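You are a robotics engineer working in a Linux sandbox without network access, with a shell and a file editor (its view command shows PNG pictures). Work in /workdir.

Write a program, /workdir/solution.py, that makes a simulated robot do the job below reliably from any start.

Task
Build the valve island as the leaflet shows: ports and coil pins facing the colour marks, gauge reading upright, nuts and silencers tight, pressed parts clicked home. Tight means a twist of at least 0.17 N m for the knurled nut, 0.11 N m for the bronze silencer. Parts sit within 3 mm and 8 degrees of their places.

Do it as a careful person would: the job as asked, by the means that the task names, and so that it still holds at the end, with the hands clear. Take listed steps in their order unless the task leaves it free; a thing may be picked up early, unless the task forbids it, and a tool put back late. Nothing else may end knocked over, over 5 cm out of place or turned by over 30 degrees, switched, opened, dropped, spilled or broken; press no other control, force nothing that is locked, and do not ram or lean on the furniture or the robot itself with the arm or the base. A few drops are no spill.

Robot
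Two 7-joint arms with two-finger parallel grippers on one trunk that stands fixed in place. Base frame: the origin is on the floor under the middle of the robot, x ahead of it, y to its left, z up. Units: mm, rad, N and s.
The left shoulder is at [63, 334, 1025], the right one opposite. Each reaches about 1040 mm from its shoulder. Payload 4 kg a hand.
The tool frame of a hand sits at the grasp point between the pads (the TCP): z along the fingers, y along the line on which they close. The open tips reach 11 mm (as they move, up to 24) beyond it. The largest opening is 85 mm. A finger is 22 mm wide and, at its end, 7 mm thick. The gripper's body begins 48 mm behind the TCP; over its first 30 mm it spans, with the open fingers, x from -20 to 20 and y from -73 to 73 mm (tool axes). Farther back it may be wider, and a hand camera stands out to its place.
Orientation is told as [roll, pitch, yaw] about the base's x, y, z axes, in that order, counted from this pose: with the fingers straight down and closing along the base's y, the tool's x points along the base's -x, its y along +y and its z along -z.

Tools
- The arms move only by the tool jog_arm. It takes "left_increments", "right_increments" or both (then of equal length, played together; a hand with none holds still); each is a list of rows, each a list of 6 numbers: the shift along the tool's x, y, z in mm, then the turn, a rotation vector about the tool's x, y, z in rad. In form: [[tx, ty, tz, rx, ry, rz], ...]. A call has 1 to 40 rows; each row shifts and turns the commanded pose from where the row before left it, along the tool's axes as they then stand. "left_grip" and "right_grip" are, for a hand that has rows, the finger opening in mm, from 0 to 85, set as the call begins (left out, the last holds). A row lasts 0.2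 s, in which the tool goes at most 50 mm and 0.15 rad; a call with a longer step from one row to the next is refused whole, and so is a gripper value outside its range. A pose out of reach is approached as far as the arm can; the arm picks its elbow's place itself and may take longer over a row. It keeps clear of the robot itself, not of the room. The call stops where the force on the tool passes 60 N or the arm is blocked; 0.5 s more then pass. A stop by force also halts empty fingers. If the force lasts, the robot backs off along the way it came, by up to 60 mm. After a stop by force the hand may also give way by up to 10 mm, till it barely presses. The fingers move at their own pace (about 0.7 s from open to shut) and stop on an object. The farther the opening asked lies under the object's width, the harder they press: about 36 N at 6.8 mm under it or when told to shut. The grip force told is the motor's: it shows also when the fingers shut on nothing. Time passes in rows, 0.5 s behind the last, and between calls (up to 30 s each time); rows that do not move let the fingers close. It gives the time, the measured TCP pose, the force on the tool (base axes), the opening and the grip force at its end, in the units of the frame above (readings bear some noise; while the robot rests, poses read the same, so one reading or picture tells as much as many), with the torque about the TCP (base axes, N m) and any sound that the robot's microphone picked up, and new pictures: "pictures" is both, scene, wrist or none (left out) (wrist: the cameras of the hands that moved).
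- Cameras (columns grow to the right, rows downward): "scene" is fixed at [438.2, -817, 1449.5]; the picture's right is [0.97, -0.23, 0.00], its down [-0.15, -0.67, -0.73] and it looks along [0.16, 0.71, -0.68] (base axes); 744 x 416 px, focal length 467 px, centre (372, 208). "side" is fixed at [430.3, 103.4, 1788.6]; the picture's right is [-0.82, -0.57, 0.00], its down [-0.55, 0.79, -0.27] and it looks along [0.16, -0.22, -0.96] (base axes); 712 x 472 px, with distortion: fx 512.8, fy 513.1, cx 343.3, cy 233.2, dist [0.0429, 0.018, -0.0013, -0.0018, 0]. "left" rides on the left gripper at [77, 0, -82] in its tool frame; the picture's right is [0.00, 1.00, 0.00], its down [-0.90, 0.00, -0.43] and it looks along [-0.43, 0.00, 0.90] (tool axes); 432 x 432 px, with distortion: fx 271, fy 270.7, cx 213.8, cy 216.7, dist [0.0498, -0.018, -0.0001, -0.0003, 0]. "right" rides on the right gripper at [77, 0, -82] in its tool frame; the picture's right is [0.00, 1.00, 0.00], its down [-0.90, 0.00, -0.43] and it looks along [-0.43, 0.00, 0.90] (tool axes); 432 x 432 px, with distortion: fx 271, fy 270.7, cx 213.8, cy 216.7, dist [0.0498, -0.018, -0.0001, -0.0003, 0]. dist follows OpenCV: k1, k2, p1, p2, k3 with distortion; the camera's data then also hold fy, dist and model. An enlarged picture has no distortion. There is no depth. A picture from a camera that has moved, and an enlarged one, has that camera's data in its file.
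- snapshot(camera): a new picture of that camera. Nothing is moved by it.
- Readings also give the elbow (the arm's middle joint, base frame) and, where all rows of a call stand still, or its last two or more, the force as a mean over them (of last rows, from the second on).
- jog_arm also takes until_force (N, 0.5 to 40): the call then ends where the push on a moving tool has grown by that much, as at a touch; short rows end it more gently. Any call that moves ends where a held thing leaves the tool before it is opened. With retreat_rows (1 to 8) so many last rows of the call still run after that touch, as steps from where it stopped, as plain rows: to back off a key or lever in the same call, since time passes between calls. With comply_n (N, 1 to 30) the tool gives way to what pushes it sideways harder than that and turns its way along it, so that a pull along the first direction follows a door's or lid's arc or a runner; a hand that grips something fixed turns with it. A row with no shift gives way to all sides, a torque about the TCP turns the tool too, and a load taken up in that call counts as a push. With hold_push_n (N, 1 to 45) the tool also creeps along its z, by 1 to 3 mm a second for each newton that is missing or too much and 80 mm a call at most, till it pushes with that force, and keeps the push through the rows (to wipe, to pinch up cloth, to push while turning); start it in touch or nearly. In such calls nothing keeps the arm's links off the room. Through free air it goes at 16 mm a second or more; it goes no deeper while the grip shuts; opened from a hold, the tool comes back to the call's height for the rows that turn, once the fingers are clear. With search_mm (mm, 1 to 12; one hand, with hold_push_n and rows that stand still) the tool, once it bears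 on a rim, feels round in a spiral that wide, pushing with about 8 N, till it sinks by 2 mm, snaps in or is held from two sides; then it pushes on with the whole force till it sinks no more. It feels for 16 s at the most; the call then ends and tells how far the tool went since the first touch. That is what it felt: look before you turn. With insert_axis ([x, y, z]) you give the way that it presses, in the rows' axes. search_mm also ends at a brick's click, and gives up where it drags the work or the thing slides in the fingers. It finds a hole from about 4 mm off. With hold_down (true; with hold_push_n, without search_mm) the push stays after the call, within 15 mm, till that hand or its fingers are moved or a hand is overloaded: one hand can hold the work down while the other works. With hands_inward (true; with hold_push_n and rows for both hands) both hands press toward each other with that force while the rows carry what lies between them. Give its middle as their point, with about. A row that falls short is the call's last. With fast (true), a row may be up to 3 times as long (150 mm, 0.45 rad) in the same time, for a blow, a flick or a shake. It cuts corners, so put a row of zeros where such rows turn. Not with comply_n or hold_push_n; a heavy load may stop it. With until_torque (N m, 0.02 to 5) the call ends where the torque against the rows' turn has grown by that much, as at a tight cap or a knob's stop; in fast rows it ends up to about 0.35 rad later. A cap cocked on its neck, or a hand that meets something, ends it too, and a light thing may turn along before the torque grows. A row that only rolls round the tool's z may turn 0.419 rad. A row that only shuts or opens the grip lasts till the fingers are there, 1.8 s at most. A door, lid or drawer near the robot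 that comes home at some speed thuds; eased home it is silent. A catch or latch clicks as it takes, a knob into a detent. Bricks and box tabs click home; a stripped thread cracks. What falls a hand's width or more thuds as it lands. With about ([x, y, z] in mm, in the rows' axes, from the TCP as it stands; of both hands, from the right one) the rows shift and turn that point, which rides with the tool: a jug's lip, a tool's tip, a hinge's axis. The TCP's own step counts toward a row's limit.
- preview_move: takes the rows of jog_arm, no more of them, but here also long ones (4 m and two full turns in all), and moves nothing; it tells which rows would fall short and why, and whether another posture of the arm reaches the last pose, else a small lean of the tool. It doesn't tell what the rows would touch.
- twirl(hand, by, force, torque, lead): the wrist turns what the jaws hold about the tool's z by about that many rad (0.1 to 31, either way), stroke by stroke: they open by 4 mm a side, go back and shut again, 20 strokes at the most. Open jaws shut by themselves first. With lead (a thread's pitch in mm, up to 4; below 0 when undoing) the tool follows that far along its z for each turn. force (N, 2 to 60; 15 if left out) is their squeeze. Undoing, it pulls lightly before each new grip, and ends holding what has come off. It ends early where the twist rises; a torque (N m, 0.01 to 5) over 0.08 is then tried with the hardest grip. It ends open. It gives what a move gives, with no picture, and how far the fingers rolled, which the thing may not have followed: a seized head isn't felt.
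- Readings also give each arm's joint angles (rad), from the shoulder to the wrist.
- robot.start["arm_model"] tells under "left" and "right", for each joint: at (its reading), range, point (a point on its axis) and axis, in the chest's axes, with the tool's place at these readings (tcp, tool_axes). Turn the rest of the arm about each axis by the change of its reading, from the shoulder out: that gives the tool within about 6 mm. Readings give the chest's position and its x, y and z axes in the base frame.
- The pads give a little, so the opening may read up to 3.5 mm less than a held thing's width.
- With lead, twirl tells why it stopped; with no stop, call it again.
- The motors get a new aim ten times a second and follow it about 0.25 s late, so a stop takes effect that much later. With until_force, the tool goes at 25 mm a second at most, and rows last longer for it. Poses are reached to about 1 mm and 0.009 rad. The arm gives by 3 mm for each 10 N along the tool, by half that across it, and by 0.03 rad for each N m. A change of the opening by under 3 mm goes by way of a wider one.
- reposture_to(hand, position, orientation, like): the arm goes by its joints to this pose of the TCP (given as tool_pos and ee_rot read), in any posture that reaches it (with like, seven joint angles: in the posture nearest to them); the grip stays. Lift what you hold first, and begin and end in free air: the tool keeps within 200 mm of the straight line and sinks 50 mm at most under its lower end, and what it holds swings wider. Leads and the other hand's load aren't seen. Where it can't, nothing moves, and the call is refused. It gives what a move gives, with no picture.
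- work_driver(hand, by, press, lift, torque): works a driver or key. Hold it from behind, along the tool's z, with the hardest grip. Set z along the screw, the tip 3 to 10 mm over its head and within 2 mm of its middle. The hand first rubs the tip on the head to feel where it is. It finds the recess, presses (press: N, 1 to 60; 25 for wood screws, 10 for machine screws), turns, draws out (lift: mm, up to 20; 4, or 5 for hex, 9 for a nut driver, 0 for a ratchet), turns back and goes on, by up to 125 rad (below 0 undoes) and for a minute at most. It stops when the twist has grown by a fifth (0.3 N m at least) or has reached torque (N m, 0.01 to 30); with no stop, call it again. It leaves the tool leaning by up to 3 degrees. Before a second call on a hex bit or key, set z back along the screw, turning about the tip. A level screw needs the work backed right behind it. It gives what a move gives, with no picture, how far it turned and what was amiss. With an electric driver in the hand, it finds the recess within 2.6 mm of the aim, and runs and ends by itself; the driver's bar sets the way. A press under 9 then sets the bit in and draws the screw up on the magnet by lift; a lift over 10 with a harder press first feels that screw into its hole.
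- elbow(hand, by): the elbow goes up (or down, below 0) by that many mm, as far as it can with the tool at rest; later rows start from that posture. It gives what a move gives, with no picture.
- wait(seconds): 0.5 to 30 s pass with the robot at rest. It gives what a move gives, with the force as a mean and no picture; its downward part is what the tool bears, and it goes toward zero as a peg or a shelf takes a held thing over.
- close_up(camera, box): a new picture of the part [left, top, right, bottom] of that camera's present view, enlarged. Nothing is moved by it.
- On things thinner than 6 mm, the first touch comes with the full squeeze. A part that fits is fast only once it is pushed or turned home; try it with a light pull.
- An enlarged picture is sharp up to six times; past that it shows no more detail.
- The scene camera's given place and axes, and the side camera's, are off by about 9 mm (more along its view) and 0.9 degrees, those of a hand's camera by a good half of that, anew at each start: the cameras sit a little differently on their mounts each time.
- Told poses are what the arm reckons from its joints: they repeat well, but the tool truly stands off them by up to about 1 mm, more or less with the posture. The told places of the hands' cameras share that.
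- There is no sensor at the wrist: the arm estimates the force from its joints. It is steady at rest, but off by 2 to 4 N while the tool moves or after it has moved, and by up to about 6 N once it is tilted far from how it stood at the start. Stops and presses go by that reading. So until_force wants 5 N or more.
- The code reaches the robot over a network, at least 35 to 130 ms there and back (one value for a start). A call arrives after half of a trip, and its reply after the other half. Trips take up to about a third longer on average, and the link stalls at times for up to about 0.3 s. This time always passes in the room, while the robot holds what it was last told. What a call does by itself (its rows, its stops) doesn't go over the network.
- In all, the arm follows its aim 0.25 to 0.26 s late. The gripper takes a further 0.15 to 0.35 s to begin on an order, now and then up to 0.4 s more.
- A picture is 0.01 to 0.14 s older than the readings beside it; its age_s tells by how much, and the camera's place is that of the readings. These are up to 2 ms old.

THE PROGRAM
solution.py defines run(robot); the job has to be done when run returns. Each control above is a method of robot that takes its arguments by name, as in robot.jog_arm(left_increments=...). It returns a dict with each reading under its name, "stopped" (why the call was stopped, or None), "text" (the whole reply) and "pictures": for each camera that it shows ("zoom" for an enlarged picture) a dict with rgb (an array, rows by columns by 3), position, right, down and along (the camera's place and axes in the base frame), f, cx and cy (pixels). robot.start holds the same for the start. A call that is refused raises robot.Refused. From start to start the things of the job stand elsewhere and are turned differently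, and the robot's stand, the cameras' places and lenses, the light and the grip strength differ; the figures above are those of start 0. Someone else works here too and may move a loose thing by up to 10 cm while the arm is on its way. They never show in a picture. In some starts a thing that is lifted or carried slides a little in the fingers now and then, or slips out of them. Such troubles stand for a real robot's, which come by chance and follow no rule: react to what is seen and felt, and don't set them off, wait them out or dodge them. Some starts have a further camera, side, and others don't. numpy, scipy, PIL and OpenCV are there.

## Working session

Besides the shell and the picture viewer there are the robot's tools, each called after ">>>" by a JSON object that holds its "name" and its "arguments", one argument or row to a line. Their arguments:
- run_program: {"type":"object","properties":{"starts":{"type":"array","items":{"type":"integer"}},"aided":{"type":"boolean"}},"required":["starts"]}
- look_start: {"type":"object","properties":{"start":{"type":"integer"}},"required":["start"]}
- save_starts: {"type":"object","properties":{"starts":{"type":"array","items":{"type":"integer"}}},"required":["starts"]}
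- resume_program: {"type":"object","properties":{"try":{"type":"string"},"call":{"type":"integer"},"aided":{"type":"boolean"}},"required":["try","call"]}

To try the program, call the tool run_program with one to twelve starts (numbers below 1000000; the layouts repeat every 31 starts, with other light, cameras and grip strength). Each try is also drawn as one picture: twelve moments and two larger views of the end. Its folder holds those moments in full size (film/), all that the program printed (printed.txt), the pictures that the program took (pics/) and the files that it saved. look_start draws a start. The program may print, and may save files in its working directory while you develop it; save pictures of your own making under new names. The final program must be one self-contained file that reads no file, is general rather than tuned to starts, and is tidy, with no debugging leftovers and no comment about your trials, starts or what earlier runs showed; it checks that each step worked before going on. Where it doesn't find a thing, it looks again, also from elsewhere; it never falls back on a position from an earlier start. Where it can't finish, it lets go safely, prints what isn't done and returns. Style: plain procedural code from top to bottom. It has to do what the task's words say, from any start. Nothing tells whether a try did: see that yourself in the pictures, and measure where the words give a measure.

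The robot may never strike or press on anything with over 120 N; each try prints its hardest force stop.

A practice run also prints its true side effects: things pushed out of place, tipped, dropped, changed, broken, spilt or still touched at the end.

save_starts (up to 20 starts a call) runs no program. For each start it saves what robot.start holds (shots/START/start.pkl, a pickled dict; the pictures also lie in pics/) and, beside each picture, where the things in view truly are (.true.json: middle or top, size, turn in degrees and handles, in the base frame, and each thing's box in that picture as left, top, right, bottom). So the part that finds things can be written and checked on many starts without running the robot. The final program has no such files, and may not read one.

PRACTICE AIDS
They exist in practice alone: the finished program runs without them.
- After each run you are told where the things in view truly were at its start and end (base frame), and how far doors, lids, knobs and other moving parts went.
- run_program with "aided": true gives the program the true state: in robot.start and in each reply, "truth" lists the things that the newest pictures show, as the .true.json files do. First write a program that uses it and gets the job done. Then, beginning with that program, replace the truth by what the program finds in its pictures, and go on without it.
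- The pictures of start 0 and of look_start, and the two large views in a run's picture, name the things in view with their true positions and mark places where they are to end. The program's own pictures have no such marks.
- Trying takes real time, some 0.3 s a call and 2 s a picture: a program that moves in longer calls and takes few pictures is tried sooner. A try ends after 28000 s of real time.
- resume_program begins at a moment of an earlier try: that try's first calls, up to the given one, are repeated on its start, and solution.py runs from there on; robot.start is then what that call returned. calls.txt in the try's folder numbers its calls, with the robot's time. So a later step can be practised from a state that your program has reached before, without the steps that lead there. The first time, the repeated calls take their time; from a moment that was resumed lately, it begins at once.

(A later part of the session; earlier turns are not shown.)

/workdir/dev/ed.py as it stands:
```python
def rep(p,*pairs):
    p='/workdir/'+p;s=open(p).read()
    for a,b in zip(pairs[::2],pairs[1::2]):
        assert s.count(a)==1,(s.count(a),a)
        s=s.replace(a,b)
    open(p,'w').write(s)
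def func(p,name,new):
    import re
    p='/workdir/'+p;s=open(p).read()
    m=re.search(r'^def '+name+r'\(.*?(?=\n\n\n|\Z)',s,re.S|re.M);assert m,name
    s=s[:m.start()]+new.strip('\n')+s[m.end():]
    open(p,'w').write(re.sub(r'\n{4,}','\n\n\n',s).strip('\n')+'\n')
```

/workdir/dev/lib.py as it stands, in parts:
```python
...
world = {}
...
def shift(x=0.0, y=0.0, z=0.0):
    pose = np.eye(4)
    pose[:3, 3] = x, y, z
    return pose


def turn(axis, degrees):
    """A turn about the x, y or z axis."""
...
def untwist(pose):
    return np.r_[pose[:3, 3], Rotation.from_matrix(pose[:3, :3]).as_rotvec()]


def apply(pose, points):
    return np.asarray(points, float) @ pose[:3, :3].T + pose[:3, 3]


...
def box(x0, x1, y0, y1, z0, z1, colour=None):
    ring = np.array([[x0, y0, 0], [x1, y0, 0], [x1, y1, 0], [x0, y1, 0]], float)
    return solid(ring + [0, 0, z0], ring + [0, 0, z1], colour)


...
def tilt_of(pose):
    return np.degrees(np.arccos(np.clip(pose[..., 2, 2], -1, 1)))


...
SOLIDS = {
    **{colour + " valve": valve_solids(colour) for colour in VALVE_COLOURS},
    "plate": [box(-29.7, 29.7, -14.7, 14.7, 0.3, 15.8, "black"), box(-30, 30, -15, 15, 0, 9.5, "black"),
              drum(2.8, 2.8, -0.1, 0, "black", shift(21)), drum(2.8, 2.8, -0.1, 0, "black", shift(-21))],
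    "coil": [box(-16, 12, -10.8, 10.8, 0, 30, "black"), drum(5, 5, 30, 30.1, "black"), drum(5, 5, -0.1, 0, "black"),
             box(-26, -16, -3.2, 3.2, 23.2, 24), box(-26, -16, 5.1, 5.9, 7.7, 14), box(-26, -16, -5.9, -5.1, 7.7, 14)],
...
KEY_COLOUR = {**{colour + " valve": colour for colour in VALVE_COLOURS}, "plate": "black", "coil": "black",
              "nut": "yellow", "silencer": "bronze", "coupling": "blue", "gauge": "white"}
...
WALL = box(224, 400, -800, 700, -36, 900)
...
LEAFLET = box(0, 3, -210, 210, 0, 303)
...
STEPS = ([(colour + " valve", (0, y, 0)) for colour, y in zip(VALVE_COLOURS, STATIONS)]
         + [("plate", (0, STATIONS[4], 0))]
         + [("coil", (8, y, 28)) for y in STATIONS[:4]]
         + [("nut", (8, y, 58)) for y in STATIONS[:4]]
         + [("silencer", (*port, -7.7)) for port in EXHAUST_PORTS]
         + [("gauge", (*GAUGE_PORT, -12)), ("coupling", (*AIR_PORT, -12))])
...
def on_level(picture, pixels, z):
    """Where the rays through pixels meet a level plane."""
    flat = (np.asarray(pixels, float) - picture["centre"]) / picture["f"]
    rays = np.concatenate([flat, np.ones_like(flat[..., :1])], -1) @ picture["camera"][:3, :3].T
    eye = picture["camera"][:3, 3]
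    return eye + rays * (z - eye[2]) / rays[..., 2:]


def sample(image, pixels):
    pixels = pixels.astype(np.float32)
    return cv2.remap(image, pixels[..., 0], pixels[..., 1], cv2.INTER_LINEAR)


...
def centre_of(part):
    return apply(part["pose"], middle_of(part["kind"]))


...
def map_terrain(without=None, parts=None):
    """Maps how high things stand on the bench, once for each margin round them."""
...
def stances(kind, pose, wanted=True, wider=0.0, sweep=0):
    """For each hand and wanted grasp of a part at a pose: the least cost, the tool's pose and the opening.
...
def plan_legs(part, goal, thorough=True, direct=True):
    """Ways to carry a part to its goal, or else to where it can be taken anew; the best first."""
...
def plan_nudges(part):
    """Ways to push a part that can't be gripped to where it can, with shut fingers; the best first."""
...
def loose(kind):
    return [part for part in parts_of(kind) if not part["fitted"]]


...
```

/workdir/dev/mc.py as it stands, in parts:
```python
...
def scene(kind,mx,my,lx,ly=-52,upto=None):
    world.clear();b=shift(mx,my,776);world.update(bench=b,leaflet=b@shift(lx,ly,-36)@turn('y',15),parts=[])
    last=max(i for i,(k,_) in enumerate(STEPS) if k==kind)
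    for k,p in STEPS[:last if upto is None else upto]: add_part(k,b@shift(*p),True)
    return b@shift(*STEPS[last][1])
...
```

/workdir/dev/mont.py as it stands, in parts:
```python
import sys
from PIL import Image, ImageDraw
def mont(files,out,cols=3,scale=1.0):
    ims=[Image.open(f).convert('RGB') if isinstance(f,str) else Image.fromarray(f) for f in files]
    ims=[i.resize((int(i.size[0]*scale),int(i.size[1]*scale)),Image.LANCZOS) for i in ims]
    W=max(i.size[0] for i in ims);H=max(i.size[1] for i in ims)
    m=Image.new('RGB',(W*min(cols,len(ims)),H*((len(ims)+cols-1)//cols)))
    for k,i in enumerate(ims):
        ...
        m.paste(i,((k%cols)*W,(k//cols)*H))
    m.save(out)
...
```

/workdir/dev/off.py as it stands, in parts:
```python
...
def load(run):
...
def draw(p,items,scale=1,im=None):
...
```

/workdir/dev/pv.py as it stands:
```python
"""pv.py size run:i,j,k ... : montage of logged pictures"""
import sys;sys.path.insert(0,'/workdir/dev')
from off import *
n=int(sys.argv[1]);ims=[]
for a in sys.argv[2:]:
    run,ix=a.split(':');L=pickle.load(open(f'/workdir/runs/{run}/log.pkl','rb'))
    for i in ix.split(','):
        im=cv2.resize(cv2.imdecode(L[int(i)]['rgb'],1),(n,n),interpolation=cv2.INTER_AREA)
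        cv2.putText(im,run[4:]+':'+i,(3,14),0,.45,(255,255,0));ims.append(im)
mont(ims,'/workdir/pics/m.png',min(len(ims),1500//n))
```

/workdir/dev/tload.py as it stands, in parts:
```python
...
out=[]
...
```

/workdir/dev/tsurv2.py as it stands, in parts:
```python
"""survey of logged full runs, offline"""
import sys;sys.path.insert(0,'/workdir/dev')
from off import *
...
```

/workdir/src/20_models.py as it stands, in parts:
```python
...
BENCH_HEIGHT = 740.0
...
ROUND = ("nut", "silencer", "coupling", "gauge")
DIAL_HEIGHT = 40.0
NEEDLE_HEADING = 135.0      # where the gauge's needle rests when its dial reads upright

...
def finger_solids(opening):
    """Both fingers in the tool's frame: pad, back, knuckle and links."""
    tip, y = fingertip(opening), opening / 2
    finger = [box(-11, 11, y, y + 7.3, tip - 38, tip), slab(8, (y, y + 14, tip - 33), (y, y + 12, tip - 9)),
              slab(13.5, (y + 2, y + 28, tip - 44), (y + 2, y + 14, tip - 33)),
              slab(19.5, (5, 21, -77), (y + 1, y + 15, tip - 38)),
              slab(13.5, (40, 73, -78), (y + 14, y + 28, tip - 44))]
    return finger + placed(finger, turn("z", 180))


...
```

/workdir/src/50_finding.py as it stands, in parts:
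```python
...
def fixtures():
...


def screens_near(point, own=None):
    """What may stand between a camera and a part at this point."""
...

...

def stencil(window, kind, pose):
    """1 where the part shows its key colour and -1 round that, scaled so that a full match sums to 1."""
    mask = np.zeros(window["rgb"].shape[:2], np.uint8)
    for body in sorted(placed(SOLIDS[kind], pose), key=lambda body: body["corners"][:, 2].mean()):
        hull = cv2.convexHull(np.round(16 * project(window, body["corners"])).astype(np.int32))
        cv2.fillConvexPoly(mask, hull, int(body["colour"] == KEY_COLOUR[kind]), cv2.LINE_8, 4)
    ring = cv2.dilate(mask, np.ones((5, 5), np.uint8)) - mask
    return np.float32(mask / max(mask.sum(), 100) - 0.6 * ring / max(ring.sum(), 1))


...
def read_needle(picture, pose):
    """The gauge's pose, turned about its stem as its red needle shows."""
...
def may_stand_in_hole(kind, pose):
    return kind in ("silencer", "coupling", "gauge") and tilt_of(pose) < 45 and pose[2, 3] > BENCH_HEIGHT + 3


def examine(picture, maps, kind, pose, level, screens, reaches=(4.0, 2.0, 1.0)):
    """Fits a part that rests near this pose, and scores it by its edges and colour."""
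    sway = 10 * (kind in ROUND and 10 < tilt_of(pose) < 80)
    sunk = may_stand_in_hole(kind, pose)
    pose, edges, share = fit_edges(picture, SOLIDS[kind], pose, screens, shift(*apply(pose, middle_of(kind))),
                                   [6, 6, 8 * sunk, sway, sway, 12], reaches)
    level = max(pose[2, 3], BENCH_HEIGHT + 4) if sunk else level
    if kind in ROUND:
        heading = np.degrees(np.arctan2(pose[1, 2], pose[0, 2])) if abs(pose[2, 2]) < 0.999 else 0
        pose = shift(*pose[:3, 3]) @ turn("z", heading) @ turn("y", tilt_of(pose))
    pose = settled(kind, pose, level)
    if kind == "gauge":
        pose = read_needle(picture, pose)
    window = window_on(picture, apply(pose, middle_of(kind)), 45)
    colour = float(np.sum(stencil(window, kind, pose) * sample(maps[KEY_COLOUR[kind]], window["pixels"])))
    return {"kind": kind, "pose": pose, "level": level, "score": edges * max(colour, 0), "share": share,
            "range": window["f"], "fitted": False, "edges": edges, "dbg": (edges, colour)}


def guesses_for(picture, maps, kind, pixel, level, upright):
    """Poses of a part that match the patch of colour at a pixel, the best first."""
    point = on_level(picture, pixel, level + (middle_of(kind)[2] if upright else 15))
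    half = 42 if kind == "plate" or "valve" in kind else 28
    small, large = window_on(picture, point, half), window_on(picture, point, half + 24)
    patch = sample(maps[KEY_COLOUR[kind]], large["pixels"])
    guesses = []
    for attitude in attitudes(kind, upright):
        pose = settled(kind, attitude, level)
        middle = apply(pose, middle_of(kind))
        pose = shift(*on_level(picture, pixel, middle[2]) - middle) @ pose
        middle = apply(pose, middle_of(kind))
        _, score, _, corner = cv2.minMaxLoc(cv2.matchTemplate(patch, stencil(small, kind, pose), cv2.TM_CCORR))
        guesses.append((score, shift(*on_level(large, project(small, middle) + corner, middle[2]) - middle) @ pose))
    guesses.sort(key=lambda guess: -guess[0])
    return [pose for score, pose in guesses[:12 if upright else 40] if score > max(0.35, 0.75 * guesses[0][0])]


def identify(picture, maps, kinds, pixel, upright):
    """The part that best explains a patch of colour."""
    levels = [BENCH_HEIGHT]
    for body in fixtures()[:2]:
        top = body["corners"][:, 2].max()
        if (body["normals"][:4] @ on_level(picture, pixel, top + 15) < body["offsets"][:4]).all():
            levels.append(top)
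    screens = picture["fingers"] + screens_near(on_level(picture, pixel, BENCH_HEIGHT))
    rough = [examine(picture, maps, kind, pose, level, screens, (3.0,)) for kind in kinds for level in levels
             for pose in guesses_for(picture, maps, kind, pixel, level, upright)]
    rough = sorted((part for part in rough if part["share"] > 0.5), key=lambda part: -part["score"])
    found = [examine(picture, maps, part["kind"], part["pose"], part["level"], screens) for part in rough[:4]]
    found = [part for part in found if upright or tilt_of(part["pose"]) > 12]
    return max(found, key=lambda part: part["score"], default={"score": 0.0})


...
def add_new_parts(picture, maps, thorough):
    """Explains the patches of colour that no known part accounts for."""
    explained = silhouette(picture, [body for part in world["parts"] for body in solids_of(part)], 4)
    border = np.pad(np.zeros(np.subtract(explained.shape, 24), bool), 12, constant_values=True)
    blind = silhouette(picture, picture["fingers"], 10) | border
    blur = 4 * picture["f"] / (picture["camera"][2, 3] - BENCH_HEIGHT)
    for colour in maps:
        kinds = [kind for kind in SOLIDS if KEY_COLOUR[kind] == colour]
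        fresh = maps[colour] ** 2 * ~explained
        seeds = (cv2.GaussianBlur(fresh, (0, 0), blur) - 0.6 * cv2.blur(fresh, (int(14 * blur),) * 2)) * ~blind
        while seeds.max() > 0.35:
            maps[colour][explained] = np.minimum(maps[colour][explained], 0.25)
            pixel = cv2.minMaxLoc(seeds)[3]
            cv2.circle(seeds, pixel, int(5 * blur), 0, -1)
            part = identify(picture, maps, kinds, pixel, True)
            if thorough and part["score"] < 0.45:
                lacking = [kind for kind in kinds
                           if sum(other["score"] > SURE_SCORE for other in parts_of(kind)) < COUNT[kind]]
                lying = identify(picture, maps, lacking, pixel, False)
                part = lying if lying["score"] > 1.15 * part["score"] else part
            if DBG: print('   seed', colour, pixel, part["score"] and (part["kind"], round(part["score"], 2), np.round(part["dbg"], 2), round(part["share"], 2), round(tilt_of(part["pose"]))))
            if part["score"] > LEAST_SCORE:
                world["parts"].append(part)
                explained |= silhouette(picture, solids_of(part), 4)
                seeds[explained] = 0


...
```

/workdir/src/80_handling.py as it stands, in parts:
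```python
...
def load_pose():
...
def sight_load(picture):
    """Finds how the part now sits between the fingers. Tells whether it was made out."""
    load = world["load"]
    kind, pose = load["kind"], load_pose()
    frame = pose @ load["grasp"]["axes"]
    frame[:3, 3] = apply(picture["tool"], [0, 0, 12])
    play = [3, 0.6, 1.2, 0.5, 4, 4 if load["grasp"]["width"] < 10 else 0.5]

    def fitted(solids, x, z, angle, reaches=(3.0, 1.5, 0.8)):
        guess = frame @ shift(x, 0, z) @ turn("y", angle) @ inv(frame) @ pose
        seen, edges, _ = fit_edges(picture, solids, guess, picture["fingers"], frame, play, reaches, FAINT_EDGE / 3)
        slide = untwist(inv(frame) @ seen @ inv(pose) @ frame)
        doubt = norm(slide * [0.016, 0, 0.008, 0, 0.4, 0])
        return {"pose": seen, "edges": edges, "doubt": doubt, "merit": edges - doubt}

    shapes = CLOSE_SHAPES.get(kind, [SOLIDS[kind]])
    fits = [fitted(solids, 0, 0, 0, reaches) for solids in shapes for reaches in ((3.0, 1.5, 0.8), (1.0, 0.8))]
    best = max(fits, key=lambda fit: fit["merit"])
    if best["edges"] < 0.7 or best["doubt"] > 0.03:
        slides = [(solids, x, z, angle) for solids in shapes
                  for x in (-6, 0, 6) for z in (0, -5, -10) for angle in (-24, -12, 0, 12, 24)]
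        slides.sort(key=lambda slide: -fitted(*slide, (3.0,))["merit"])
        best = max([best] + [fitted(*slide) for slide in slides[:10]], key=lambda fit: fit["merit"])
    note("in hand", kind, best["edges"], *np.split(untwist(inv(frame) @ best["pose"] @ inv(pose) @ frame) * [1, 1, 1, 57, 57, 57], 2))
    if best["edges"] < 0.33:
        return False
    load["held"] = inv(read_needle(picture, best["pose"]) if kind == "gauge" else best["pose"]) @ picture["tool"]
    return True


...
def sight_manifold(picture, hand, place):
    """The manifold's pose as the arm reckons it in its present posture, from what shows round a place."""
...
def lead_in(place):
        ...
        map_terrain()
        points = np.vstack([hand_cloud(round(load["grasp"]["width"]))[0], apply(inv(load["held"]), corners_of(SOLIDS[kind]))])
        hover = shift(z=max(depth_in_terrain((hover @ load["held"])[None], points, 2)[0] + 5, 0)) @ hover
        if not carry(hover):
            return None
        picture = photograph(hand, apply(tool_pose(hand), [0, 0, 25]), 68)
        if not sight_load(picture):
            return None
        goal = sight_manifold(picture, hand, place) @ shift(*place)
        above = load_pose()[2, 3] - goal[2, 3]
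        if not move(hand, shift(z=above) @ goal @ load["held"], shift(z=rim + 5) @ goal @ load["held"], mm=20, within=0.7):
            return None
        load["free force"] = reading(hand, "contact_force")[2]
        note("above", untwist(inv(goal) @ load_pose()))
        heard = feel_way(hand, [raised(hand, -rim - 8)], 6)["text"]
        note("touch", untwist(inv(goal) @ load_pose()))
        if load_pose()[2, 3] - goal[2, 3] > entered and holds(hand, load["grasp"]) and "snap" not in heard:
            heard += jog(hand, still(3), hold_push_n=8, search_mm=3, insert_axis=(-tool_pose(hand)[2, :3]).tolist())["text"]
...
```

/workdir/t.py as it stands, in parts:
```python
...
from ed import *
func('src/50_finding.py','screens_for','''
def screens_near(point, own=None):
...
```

```bash
cd /workdir && cat > /tmp/e.py <<'E'
import sys;sys.path.insert(0,'/workdir/dev')
from ed import *
rep('src/20_models.py','''DIAL_HEIGHT = 40.0
''','''STEM_LENGTH = {"silencer": 8.0, "coupling": 14.0, "gauge": 14.0}
DIAL_HEIGHT = 40.0
''','''    """Both fingers in the tool's frame: pad, back, knuckle and links."""''','''    """Both fingers in the tool's frame: pad, back, knuckle, links and root."""''',
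'''(y + 14, y + 28, tip - 44))]''','''(y + 14, y + 28, tip - 44)), box(-20, 20, 0, 28, -78, -48)]''')
rep('src/50_finding.py','''kind in ("silencer", "coupling", "gauge") and tilt_of''','''kind in STEM_LENGTH and tilt_of''','8 * sunk','4 * sunk',
'''    if kind == "gauge":
        pose = read_needle''','''    if kind == "gauge" and tilt_of(pose) < 50:
        pose = read_needle''')
func('src/50_finding.py','identify','''
def top_under(point):
    """The level of the manifold, block or bench under a point."""
    return max([BENCH_HEIGHT] + [body["corners"][:, 2].max() for body in fixtures()[:2]
                                 if (body["normals"][:4] @ point < body["offsets"][:4]).all()])


def identify(picture, maps, kinds, pixel, upright):
    """The part that best explains a patch of colour."""
    tops = {top_under(on_level(picture, pixel, BENCH_HEIGHT + height)) for height in (35, 50)} - {BENCH_HEIGHT}
    screens = picture["fingers"] + screens_near(on_level(picture, pixel, BENCH_HEIGHT))
    rough = [examine(picture, maps, kind, pose, level, screens, (3.0,)) for kind in kinds
             for level in {BENCH_HEIGHT, *tops, *(top - upright * STEM_LENGTH.get(kind, 0) for top in tops)}
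             for pose in guesses_for(picture, maps, kind, pixel, level, upright)]
    rough = [part for part in rough if part["share"] > 0.5 and part["level"] > top_under(part["pose"][:3, 3]) - 18]
    rough.sort(key=lambda part: -part["score"])
    found = [examine(picture, maps, part["kind"], part["pose"], part["level"], screens) for part in rough[:4]]
    found = [part for part in found if upright or tilt_of(part["pose"]) > 12]
    return max(found, key=lambda part: part["score"], default={"score": 0.0})
''')
rep('src/80_handling.py','for z in (0, -5, -10)','for z in (5, 0, -5, -10)')
E
python3 /tmp/e.py && ./mk.sh dev/none.py && python3 dev/tsurv2.py 013_start8 013_start15 013_start3; python3 - <<'E'
import sys;sys.path.insert(0,'/workdir/dev')
from off import *
ims=[]
for s in range(16):
    f=glob.glob(f'/workdir/shots/{s}/pics/*scene.png')[0];print(s,end=' ')
E
```

```text
013_start8 19 s 17 [] silencer 0.40 t0 l740 [ 129. -447.] | silencer 0.40 t28 l745 [  22. -262.] | coupling 0.32 t90 l740 [-120. -173.]
013_start15 14 s 17 [] yellow valve 0.40 t0 l740 [150. 259.] | nut 0.38 t0 l740 [ 183. -455.] | silencer 0.39 t0 l740 [  48. -271.] | coupling 0.31 t33 l740 [  88. -187.]
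013_start3 15 s 17 [] gauge 0.63 t0 l748 [ -18. -407.]
0 1 2 3 4 5 6 7 8 9 10 11 12 13 14 15 
```

```bash
cd /workdir && cat > /tmp/e.py <<'E'
import sys;sys.path.insert(0,'/workdir/dev')
from ed import *
rep('src/50_finding.py','''def stencil(window''','''def key_colour(kind, pose):
    return "black" if kind == "gauge" and tilt_of(pose) > 75 else KEY_COLOUR[kind]


def stencil(window''',
'int(body["colour"] == KEY_COLOUR[kind])','int(body["colour"] == key_colour(kind, pose))',
'sample(maps[KEY_COLOUR[kind]], window["pixels"])','sample(maps[key_colour(kind, pose)], window["pixels"])',
'''    patch = sample(maps[KEY_COLOUR[kind]], large["pixels"])
''','''    patches = {colour: sample(maps[colour], large["pixels"]) for colour in maps}
''',
'''        _, score, _, corner = cv2.minMaxLoc(cv2.matchTemplate(patch, stencil(small, kind, pose), cv2.TM_CCORR))
''','''        scores = cv2.matchTemplate(patches[key_colour(kind, pose)], stencil(small, kind, pose), cv2.TM_CCORR)
        _, score, _, corner = cv2.minMaxLoc(scores)
''',
'''lacking = [kind for kind in kinds
''','''lacking = [kind for kind in kinds + ["gauge"] * (colour == "black")
''')
rep('src/80_handling.py','''    frame = pose @ load["grasp"]["axes"]
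''','''    frame = picture["tool"] @ inv(load["grasp"]["tool"]) @ load["grasp"]["axes"]
''','''inv(read_needle(picture, best["pose"]) if kind == "gauge" else best["pose"]) @ picture["tool"]''','''inv(best["pose"]) @ picture["tool"]''',
'''        goal = sight_manifold(picture, hand, place) @ shift(*place)
''','''        if kind == "gauge":
            load["held"] = inv(read_needle(picture, load_pose())) @ picture["tool"]
        goal = sight_manifold(picture, hand, place) @ shift(*place)
''')
E
python3 /tmp/e.py && ./mk.sh dev/none.py && python3 dev/tsurv2.py 013_start8 && python3 dev/tload.py 012_start1
```

```text
013_start8 18 s 17 [] silencer 0.40 t0 l740 [ 129. -447.] | silencer 0.40 t28 l745 [  22. -262.] | coupling 0.32 t90 l740 [-120. -173.]
012_start1 89 gauge 40.0 0.85 [ 0.92  0.67 -5.24] 0.9
valve 4 [0.51 0.52 0.54 0.66]
plate 1 [0.82 0.82 0.82 0.82]
coil 5 [0.66 0.66 0.67 0.69]
nut 4 [0.76 0.76 0.77 0.79]
silencer 2 [0.69 0.69 0.73 0.77]
gauge 1 [0.85 0.85 0.85 0.85]
```

>>> {"name": "run_program", "arguments": {
  "starts": [2,3,14,15,7,10]
}}

```text
start 2: the program ran to its end; ended at 954 s after 509 calls; force stops 0; side effects: none; picture: runs/014_start2/film.png
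truly, at the start (base frame, mm): solenoid coil middle [628.0, 328.0, 755.0], turned -66.0 degrees; solenoid coil middle [471.0, 124.0, 755.0], turned 134.0 degrees; solenoid coil middle [570.0, -61.0, 755.0], turned 44.0 degrees; solenoid coil middle [564.0, 137.0, 755.0], turned -151.0 degrees; red valve middle [490.0, 209.0, 775.0], turned 179.0 degrees; knurled nut middle [451.0, -157.0, 747.0], turned 88.0 degrees; yellow valve middle [672.0, 469.0, 775.0], turned 88.0 degrees; knurled nut middle [568.0, -126.0, 747.0], turned 70.0 degrees; green valve middle [719.0, 280.0, 775.0], turned -22.0 degrees; knurled nut middle [581.0, -435.0, 747.0], turned -49.0 degrees; blue valve middle [531.0, 39.0, 775.0], turned -118.0 degrees; knurled nut middle [734.0, -85.0, 747.0], turned -8.0 degrees; blanking plate middle [546.0, -325.0, 748.0], turned 43.0 degrees; bronze silencer middle [544.0, -127.0, 762.0], turned 175.0 degrees; bronze silencer middle [585.0, -247.0, 762.0], turned 57.0 degrees; air coupling middle [484.0, -430.0, 766.0], turned 57.0 degrees
truly, at the end (base frame, mm): solenoid coil middle [670.0, 129.0, 819.0], turned -91.0 degrees; solenoid coil middle [670.0, 74.0, 819.0], turned -90.0 degrees; solenoid coil middle [669.0, 20.0, 819.0], turned -90.0 degrees; solenoid coil middle [669.0, 182.0, 819.0], turned -91.0 degrees; red valve middle [664.0, 182.0, 811.0], turned -90.0 degrees; knurled nut middle [676.0, 182.0, 842.0], turned 152.0 degrees; yellow valve middle [664.0, 128.0, 811.0], turned -90.0 degrees; knurled nut middle [676.0, 74.0, 842.0], turned 47.0 degrees; green valve middle [664.0, 74.0, 811.0], turned -90.0 degrees; knurled nut middle [676.0, 128.0, 842.0], turned -105.0 degrees; blue valve middle [664.0, 20.0, 811.0], turned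 -90.0 degrees; knurled nut middle [676.0, 20.0, 842.0], turned -95.0 degrees; blanking plate middle [668.0, -34.0, 784.0], turned -90.0 degrees; bronze silencer middle [642.0, -88.0, 790.0], turned 115.0 degrees; bronze silencer middle [694.0, -88.0, 790.0], turned 6.0 degrees; air coupling middle [638.0, -146.0, 790.0], turned 16.0 degrees
The valve island is built.
t 954 real 1540 cpu 140 ['4platex2', '12nutx2']

start 3: the program ran to its end; ended at 932 s after 499 calls; force stops 0; side effects: none; picture: runs/014_start3/film.png
truly, at the start (base frame, mm): solenoid coil middle [471.0, -90.0, 755.0], turned -107.0 degrees; solenoid coil middle [547.0, -37.0, 755.0], turned -13.0 degrees; solenoid coil middle [539.0, 236.0, 755.0], turned 115.0 degrees; solenoid coil middle [536.0, -246.0, 755.0], turned -159.0 degrees; red valve middle [637.0, 270.0, 775.0], turned 102.0 degrees; knurled nut middle [620.0, -198.0, 747.0], turned -81.0 degrees; yellow valve middle [791.0, 303.0, 775.0], turned 156.0 degrees; knurled nut middle [566.0, 15.0, 747.0], turned -111.0 degrees; green valve middle [618.0, 450.0, 775.0], turned 120.0 degrees; knurled nut middle [462.0, -200.0, 747.0], turned -62.0 degrees; blue valve middle [494.0, 33.0, 775.0], turned -110.0 degrees; knurled nut middle [574.0, 115.0, 747.0], turned 119.0 degrees; blanking plate middle [534.0, -393.0, 748.0], turned 39.0 degrees; bronze silencer middle [554.0, -180.0, 762.0], turned -23.0 degrees; bronze silencer middle [487.0, -282.0, 762.0], turned 150.0 degrees; air coupling middle [545.0, -131.0, 766.0], turned 131.0 degrees
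truly, at the end (base frame, mm): solenoid coil middle [669.0, 182.0, 819.0], turned -91.0 degrees; solenoid coil middle [669.0, 74.0, 819.0], turned -90.0 degrees; solenoid coil middle [669.0, 128.0, 819.0], turned -90.0 degrees; solenoid coil middle [669.0, 20.0, 819.0], turned -90.0 degrees; red valve middle [664.0, 182.0, 811.0], turned -90.0 degrees; knurled nut middle [676.0, 20.0, 842.0], turned -163.0 degrees; yellow valve middle [664.0, 128.0, 811.0], turned -90.0 degrees; knurled nut middle [676.0, 182.0, 842.0], turned -62.0 degrees; green valve middle [664.0, 74.0, 811.0], turned -90.0 degrees; knurled nut middle [676.0, 74.0, 842.0], turned -153.0 degrees; blue valve middle [664.0, 20.0, 811.0], turned -90.0 degrees; knurled nut middle [676.0, 128.0, 842.0], turned 158.0 degrees; blanking plate middle [668.0, -34.0, 784.0], turned -90.0 degrees; bronze silencer middle [694.0, -88.0, 790.0], turned -83.0 degrees; bronze silencer middle [642.0, -88.0, 790.0], turned 89.0 degrees; air coupling middle [639.0, -146.0, 790.0], turned 72.0 degrees
The valve island is built.
t 932 real 1584 cpu 147 []

start 14: the program ran to its end; ended at 1167 s after 579 calls; force stops 0; side effects: none; picture: runs/014_start14/film.png
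truly, at the start (base frame, mm): solenoid coil middle [628.0, 56.0, 755.0], turned 78.0 degrees; solenoid coil middle [532.0, -360.0, 755.0], turned 0.0 degrees; solenoid coil middle [584.0, -296.0, 755.0], turned 180.0 degrees; solenoid coil middle [499.0, 58.0, 755.0], turned -166.0 degrees; red valve middle [603.0, 131.0, 775.0], turned 75.0 degrees; knurled nut middle [544.0, -309.0, 747.0], turned 4.0 degrees; yellow valve middle [596.0, 248.0, 775.0], turned -67.0 degrees; knurled nut middle [556.0, -545.0, 747.0], turned 149.0 degrees; green valve middle [772.0, 324.0, 775.0], turned 131.0 degrees; knurled nut middle [582.0, -48.0, 747.0], turned -95.0 degrees; blue valve middle [807.0, 163.0, 775.0], turned -77.0 degrees; knurled nut middle [554.0, -446.0, 747.0], turned 80.0 degrees; blanking plate middle [638.0, -394.0, 748.0], turned -58.0 degrees; bronze silencer middle [640.0, -203.0, 762.0], turned -24.0 degrees; bronze silencer middle [609.0, -553.0, 762.0], turned -93.0 degrees; air coupling middle [890.0, -380.0, 751.0], turned -85.0 degrees
truly, at the end (base frame, mm): solenoid coil middle [719.0, -130.0, 819.0], turned -90.0 degrees; solenoid coil middle [719.0, -22.0, 819.0], turned -90.0 degrees; solenoid coil middle [719.0, -75.0, 819.0], turned -90.0 degrees; solenoid coil middle [720.0, 32.0, 819.0], turned -90.0 degrees; red valve middle [714.0, 32.0, 811.0], turned -90.0 degrees; knurled nut middle [726.0, -22.0, 842.0], turned -63.0 degrees; yellow valve middle [714.0, -22.0, 811.0], turned -90.0 degrees; knurled nut middle [726.0, -130.0, 842.0], turned 112.0 degrees; green valve middle [714.0, -76.0, 811.0], turned -90.0 degrees; knurled nut middle [726.0, 32.0, 842.0], turned -39.0 degrees; blue valve middle [714.0, -130.0, 811.0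], turned -90.0 degrees; knurled nut middle [726.0, -76.0, 842.0], turned 32.0 degrees; blanking plate middle [718.0, -184.0, 784.0], turned -90.0 degrees; bronze silencer middle [692.0, -238.0, 790.0], turned -54.0 degrees; bronze silencer middle [744.0, -238.0, 790.0], turned -102.0 degrees; air coupling middle [890.0, -380.0, 751.0], turned -85.0 degrees
Not done: the gauge could not be fitted; a gauge is not fitted; a coupling is not fitted.
t 1167 real 1875 cpu 234 ['2green valvex2', '8coilx2']

start 15: the program ran to its end; ended at 1007 s after 528 calls; force stops 0; side effects: none; picture: runs/014_start15/film.png
truly, at the start (base frame, mm): solenoid coil middle [671.0, 290.0, 755.0], turned 63.0 degrees; solenoid coil middle [691.0, 360.0, 755.0], turned 151.0 degrees; solenoid coil middle [528.0, -12.0, 755.0], turned -144.0 degrees; solenoid coil middle [490.0, -104.0, 755.0], turned 59.0 degrees; red valve middle [436.0, 206.0, 775.0], turned 175.0 degrees; knurled nut middle [718.0, -203.0, 747.0], turned -135.0 degrees; yellow valve middle [772.0, 334.0, 775.0], turned 100.0 degrees; knurled nut middle [448.0, -201.0, 747.0], turned -179.0 degrees; green valve middle [444.0, 128.0, 775.0], turned 92.0 degrees; knurled nut middle [409.0, -87.0, 747.0], turned 59.0 degrees; blue valve middle [617.0, 354.0, 775.0], turned 63.0 degrees; knurled nut middle [802.0, -380.0, 747.0], turned -105.0 degrees; blanking plate middle [421.0, -305.0, 748.0], turned -175.0 degrees; bronze silencer middle [583.0, -376.0, 762.0], turned -52.0 degrees; bronze silencer middle [667.0, -197.0, 762.0], turned -29.0 degrees; air coupling middle [701.0, -112.0, 764.0], turned 11.0 degrees
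truly, at the end (base frame, mm): solenoid coil middle [619.0, 20.0, 819.0], turned -90.0 degrees; solenoid coil middle [619.0, 128.0, 819.0], turned -90.0 degrees; solenoid coil middle [619.0, 181.0, 819.0], turned -91.0 degrees; solenoid coil middle [620.0, 74.0, 819.0], turned -91.0 degrees; red valve middle [614.0, 182.0, 811.0], turned -90.0 degrees; knurled nut middle [626.0, 20.0, 842.0], turned 117.0 degrees; yellow valve middle [614.0, 128.0, 811.0], turned -90.0 degrees; knurled nut middle [626.0, 128.0, 842.0], turned 94.0 degrees; green valve middle [614.0, 74.0, 811.0], turned -90.0 degrees; knurled nut middle [626.0, 182.0, 842.0], turned 145.0 degrees; blue valve middle [614.0, 20.0, 811.0], turned -90.0 degrees; knurled nut middle [626.0, 74.0, 842.0], turned -143.0 degrees; blanking plate middle [618.0, -34.0, 784.0], turned -90.0 degrees; bronze silencer middle [644.0, -88.0, 790.0], turned -122.0 degrees; bronze silencer middle [592.0, -88.0, 790.0], turned -119.0 degrees; air coupling middle [587.0, -146.0, 790.0], turned 9.0 degrees
The valve island is built.
t 1007 real 1676 cpu 162 ['4platex3', '8coilx2']

start 7: the program ran to its end; ended at 948 s after 515 calls; force stops 0; side effects: none; picture: runs/014_start7/film.png
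truly, at the start (base frame, mm): solenoid coil middle [505.0, -105.0, 755.0], turned 141.0 degrees; solenoid coil middle [605.0, 73.0, 755.0], turned -90.0 degrees; solenoid coil middle [513.0, -202.0, 755.0], turned -173.0 degrees; solenoid coil middle [572.0, 220.0, 755.0], turned 34.0 degrees; red valve middle [630.0, 338.0, 775.0], turned 26.0 degrees; knurled nut middle [535.0, 54.0, 747.0], turned -163.0 degrees; yellow valve middle [622.0, 154.0, 775.0], turned 72.0 degrees; knurled nut middle [613.0, -295.0, 747.0], turned 100.0 degrees; green valve middle [750.0, 260.0, 775.0], turned -16.0 degrees; knurled nut middle [631.0, -89.0, 747.0], turned 140.0 degrees; blue valve middle [589.0, 1.0, 775.0], turned -98.0 degrees; knurled nut middle [621.0, -192.0, 747.0], turned 98.0 degrees; blanking plate middle [537.0, -519.0, 748.0], turned 32.0 degrees; bronze silencer middle [593.0, -148.0, 762.0], turned -53.0 degrees; bronze silencer middle [749.0, -530.0, 762.0], turned -158.0 degrees; air coupling middle [910.0, -274.0, 766.0], turned -84.0 degrees
truly, at the end (base frame, mm): solenoid coil middle [720.0, 82.0, 819.0], turned -91.0 degrees; solenoid coil middle [719.0, 28.0, 819.0], turned -90.0 degrees; solenoid coil middle [719.0, -26.0, 819.0], turned -90.0 degrees; solenoid coil middle [719.0, -80.0, 819.0], turned -90.0 degrees; red valve middle [714.0, 82.0, 811.0], turned -90.0 degrees; knurled nut middle [726.0, 82.0, 842.0], turned -112.0 degrees; yellow valve middle [714.0, 28.0, 811.0], turned -90.0 degrees; knurled nut middle [726.0, -80.0, 842.0], turned 51.0 degrees; green valve middle [714.0, -26.0, 811.0], turned -90.0 degrees; knurled nut middle [726.0, 28.0, 842.0], turned -176.0 degrees; blue valve middle [714.0, -80.0, 811.0], turned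 -90.0 degrees; knurled nut middle [726.0, -26.0, 842.0], turned 30.0 degrees; blanking plate middle [718.0, -134.0, 784.0], turned 90.0 degrees; bronze silencer middle [744.0, -188.0, 790.0], turned -113.0 degrees; bronze silencer middle [692.0, -188.0, 790.0], turned -148.0 degrees; air coupling middle [910.0, -274.0, 766.0], turned -84.0 degrees
Not done: the coupling could not be fitted; a coupling is not fitted.
t 948 real 1598 cpu 184 []

start 10: the program ran to its end; ended at 952 s after 500 calls; force stops 0; side effects: none; picture: runs/014_start10/film.png
truly, at the start (base frame, mm): solenoid coil middle [512.0, -144.0, 755.0], turned -29.0 degrees; solenoid coil middle [457.0, 229.0, 755.0], turned -121.0 degrees; solenoid coil middle [510.0, 13.0, 755.0], turned -95.0 degrees; solenoid coil middle [560.0, -363.0, 755.0], turned -14.0 degrees; red valve middle [581.0, 230.0, 775.0], turned 96.0 degrees; knurled nut middle [565.0, 151.0, 747.0], turned 136.0 degrees; yellow valve middle [801.0, 329.0, 775.0], turned 120.0 degrees; knurled nut middle [600.0, -168.0, 747.0], turned -67.0 degrees; green valve middle [545.0, -65.0, 775.0], turned 49.0 degrees; knurled nut middle [490.0, -457.0, 747.0], turned -81.0 degrees; blue valve middle [826.0, 167.0, 775.0], turned 119.0 degrees; knurled nut middle [791.0, -367.0, 747.0], turned 25.0 degrees; blanking plate middle [496.0, -211.0, 748.0], turned -64.0 degrees; bronze silencer middle [455.0, -165.0, 762.0], turned -136.0 degrees; bronze silencer middle [499.0, -285.0, 762.0], turned -116.0 degrees; air coupling middle [568.0, -231.0, 766.0], turned 76.0 degrees
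truly, at the end (base frame, mm): solenoid coil middle [669.0, 28.0, 819.0], turned -90.0 degrees; solenoid coil middle [669.0, 83.0, 819.0], turned -90.0 degrees; solenoid coil middle [669.0, -80.0, 819.0], turned -91.0 degrees; solenoid coil middle [669.0, -26.0, 819.0], turned -90.0 degrees; red valve middle [664.0, 82.0, 811.0], turned -90.0 degrees; knurled nut middle [676.0, 82.0, 842.0], turned -174.0 degrees; yellow valve middle [664.0, 28.0, 811.0], turned -90.0 degrees; knurled nut middle [676.0, -80.0, 842.0], turned -89.0 degrees; green valve middle [664.0, -26.0, 811.0], turned -90.0 degrees; knurled nut middle [676.0, 28.0, 842.0], turned -131.0 degrees; blue valve middle [664.0, -80.0, 811.0], turned -90.0 degrees; knurled nut middle [676.0, -26.0, 842.0], turned -27.0 degrees; blanking plate middle [668.0, -134.0, 784.0], turned -90.0 degrees; bronze silencer middle [694.0, -188.0, 790.0], turned 154.0 degrees; bronze silencer middle [642.0, -188.0, 790.0], turned -176.0 degrees; air coupling middle [638.0, -246.0, 790.0], turned 27.0 degrees
The valve island is built.
t 952 real 1599 cpu 161 ['1yellow valvex2', '3blue valvex2']
```

```bash
cd /workdir; awk '/^== STEP/{p=($3==15)} p' runs/014_start14/log.txt | sed -E 's/ q \[[^]]*\]//' | cut -c1-330 | head -14; echo; awk '/^== STEP/{p=($3==16)} p' runs/014_start7/log.txt | sed -E 's/ q \[[^]]*\]//' | cut -c1-330 | head -10; grep -h "twist" runs/014_*/log.txt | awk '{printf "%s ",$3}'
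```

```text
== STEP 15 gauge call 496 t 933.0 real 1527 parts 17
  #497 look_at/can_reach/in_reach preview_move ['every row is in reach']
  #498 look_at/travel/move {'right': 7, 'right_grip': 85.0} t 936.2 [845.3, -447.8, 861.8] 18/30 F [-2.1, -0.7, 0.6] M -0.03 w 85.2 0.1 el 1145  
  #499 fetch/look_at close_up pic87
  #500 fetch/can_reach/in_reach preview_move ['every row is in reach']
>> LEG gauge right c1.1 w39 o53/53 19/40>30/40  [ 884.58 -434.16  740.  ] tilt0 score0.50
  #501 pick_up/travel/move {'right': 3, 'right_grip': 53.4} t 942.6 [876.7, -436.6, 817.0] 19/40 F [-2.5, -0.7, -0.5] M 0.1 w 53.3 0.1 el 1106  
  #502 fetch/pick_up close_up pic88
>> confirm gauge 0.02 1.0 [0.98 1.55 0.  ]
  #503 look_at/can_reach/in_reach preview_move ['every row is in reach']
  #504 look_at/travel/move {'right': 4, 'right_grip': 85.0} t 944.6 [847.6, -454.4, 860.1] 29/30 F [-1.4, 0.2, 0.6] M -0.08 w 85.2 0.1 el 1122  
  #505 fetch/look_at close_up pic89
  #506 look_at/can_reach/in_reach preview_move ['every row is in reach']
  #507 look_at/travel/move {'right': 9, 'right_grip': 85.0} t 951.1 [792.7, -453.7, 839.6] -10/30 F [-1.3, 0.2, 0.0] M -0.1 w 85.2 0.0 el 1217  

== STEP 16 coupling call 478 t 848.8 real 1428 parts 17
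  #479 look_at/can_reach/in_reach preview_move ['every row is in reach']
  #480 look_at/travel/move {'right': 11, 'right_grip': 85.0} t 853.3 [825.0, -303.8, 890.4] 19/50 F [-0.5, 1.8, -0.1] M -0.34 w 85.1 0.1 el 1263  
  #481 fetch/look_at close_up pic85
  #482 look_at/can_reach/in_reach preview_move ['every row is in reach']
  #483 look_at/travel/move {'right': 10, 'right_grip': 85.0} t 859.4 [844.2, -336.7, 891.4] 44/50 F [-1.3, 2.0, -0.4] M -0.19 w 85.1 0.0 el 1076  
  #484 fetch/look_at close_up pic86
  #485 look_at/can_reach/in_reach preview_move ['every row is in reach']
  #486 look_at/travel/move {'right': 12, 'right_grip': 85.0} t 869.0 [830.2, -286.8, 953.7] 9/40 F [-0.6, 1.5, -0.1] M -0.07 w 85.1 0.1 el 1257  
  #487 fetch/look_at close_up pic87
0.37 0.38 0.32 0.41 0.56 0.43 0.21 0.22 0.17 0.14 0.11 0.27 0.3 0.17 0.32 0.24 0.29 0.27 0.06 0.29 0.26 0.3 0.34 0.44 0.36 0.48 0.73 0.47 0.11 0.28 0.42 0.11 0.26 0.34 0.22 0.42 0.12 0.24 0.34 0.21 0.31 0.25 0.41 
```

```bash
cd /workdir && python3 dev/pv.py 370 014_start14:87,88,89,90 014_start7:85,86,87,20
```

```text
(no output)
```

View /workdir/pics/m.png

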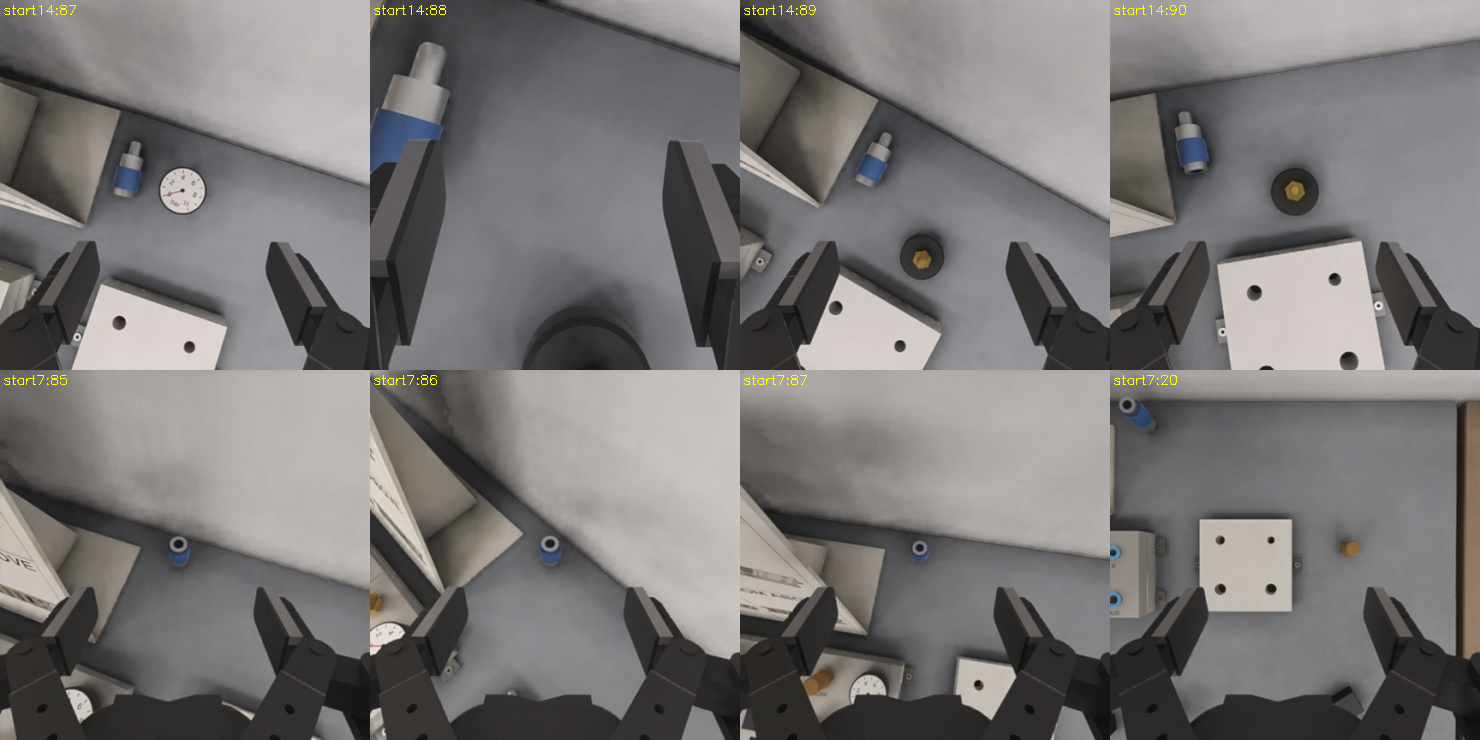

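```bash
cd /workdir && cat > /tmp/p.py <<'E'
import sys;sys.path.insert(0,'/workdir/dev')
from off import *
ims=[]
for run,i,kind in(('014_start14',90,'gauge'),('014_start7',86,'coupling')):
    L=load(run);world.update(pickle.loads(L[i]['state']))
    p=loose(kind)[0];goal=world['bench']@shift(*dict(STEPS)[kind])
    print(run,len(loose(kind)),p['score'],tilt_of(p['pose']),apply(inv(world['bench']),centre_of(p)),'leaflet',untwist(inv(world['bench'])@world['leaflet']))
    t=time.time();l=plan_legs(p,goal);print(len(l),time.time()-t)
    map_terrain(p);s=stances(kind,p['pose']);print(np.isfinite(s['cost']).sum(1),s['cost'].min())
    print('nudges',len(plan_nudges(p)))
    for j in (i,i+1): ims.append(draw(L[j],[(SOLIDS[kind],p['pose']),([LEAFLET],world['leaflet']),([WALL],world['bench'])]))
mont(ims,'/workdir/pics/m.png',4)
E
python3 /tmp/p.py
```

```text
014_start14 1 0.4823065557769024 179.9999524562287 [ 113.92 -385.95  -26.64] leaflet [ 98.04 -68.87 -36.    -0.     0.26   0.03]
0 6.123255968093872
[0 5] 0.5228901003563659
nudges 16
014_start7 1 0.3692478316981512 2.5726794021849062e-05 [ 192.03 -248.18   -0.51] leaflet [ 77.   -40.31 -36.     0.     0.26  -0.  ]
0 3.0925705432891846
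[0 0] inf
nudges 0
```

View /workdir/pics/m.png

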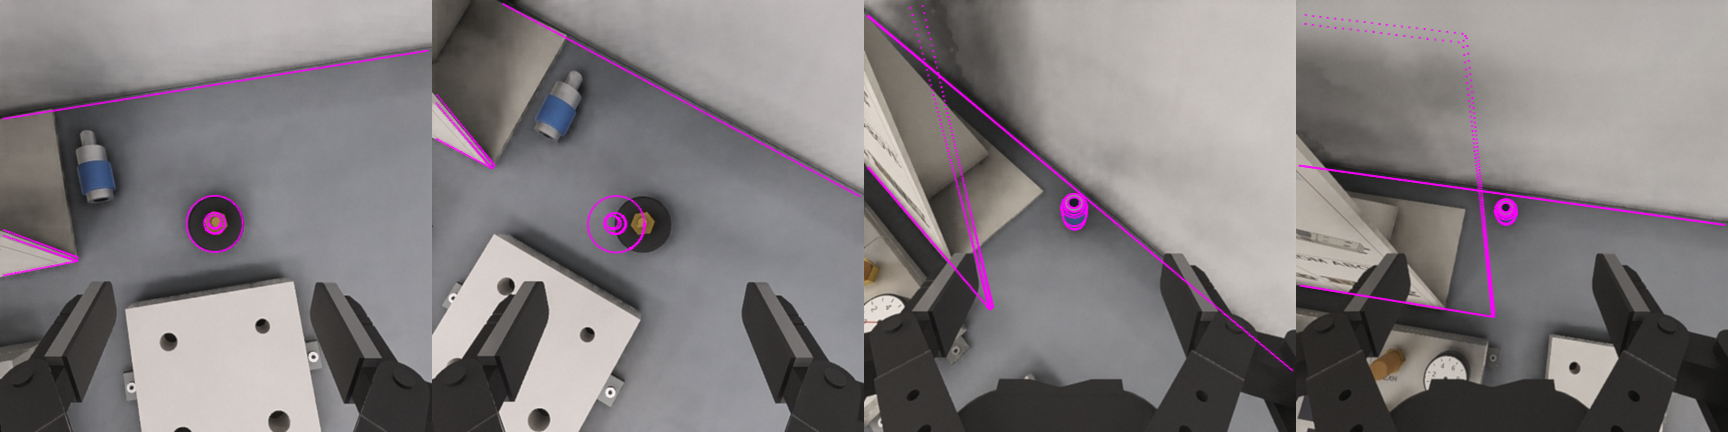

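```bash
cd /workdir && cat > /tmp/p.py <<'E'
import sys;sys.path.insert(0,'/workdir/dev')
from off import *
import os
for run in sorted(glob.glob('/workdir/runs/01[2-4]*')):
    w=pickle.load(open(run+'/world.pkl','rb'));e=untwist(inv(w['bench'])@w['leaflet']@turn('y',-15));print(os.path.basename(run),w['bench'][:2,3].round(),e[:2].round(),np.degrees(e[5]).round(1),w['leaflet'][:2,3].round())
L=load('014_start7');S=[l for l in L if l['tag']=='survey_views'][:8]
mont([draw(l,[([LEAFLET],world['leaflet'])]) for l in (L[0],S[0],S[3],S[4],S[7],L[3])],'/workdir/pics/m.png',3)
E
python3 /tmp/p.py
```

```text
012_start1 [768. -26.] [ 95. -16.] 2.0 [863. -41.]
012_start3 [668.  74.] [ 69. -59.] 0.0 [737.  16.]
012_start9 [618.  25.] [103. -55.] 0.0 [721. -30.]
013_start15 [619.  74.] [ 94. -34.] 0.4 [713.  40.]
013_start2 [668.  73.] [104. -55.] 0.0 [772.  19.]
013_start3 [669.  74.] [ 69. -58.] -0.0 [738.  16.]
013_start5 [717.  24.] [110. -56.] 0.0 [828. -32.]
013_start8 [718. -26.] [ 79. -88.] -6.0 [ 797. -115.]
013_start9 [618.  24.] [103. -55.] -0.0 [721. -30.]
014_start10 [668. -26.] [ 82. -87.] -4.8 [ 750. -113.]
014_start14 [718. -75.] [ 98. -69.] 1.6 [ 816. -144.]
014_start15 [619.  74.] [ 95. -34.] 0.4 [714.  40.]
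014_start2 [668.  73.] [104. -55.] 0.0 [772.  19.]
014_start3 [668.  74.] [ 69. -58.] 0.0 [737.  16.]
014_start7 [718. -26.] [ 77. -40.] -0.2 [795. -66.]
```

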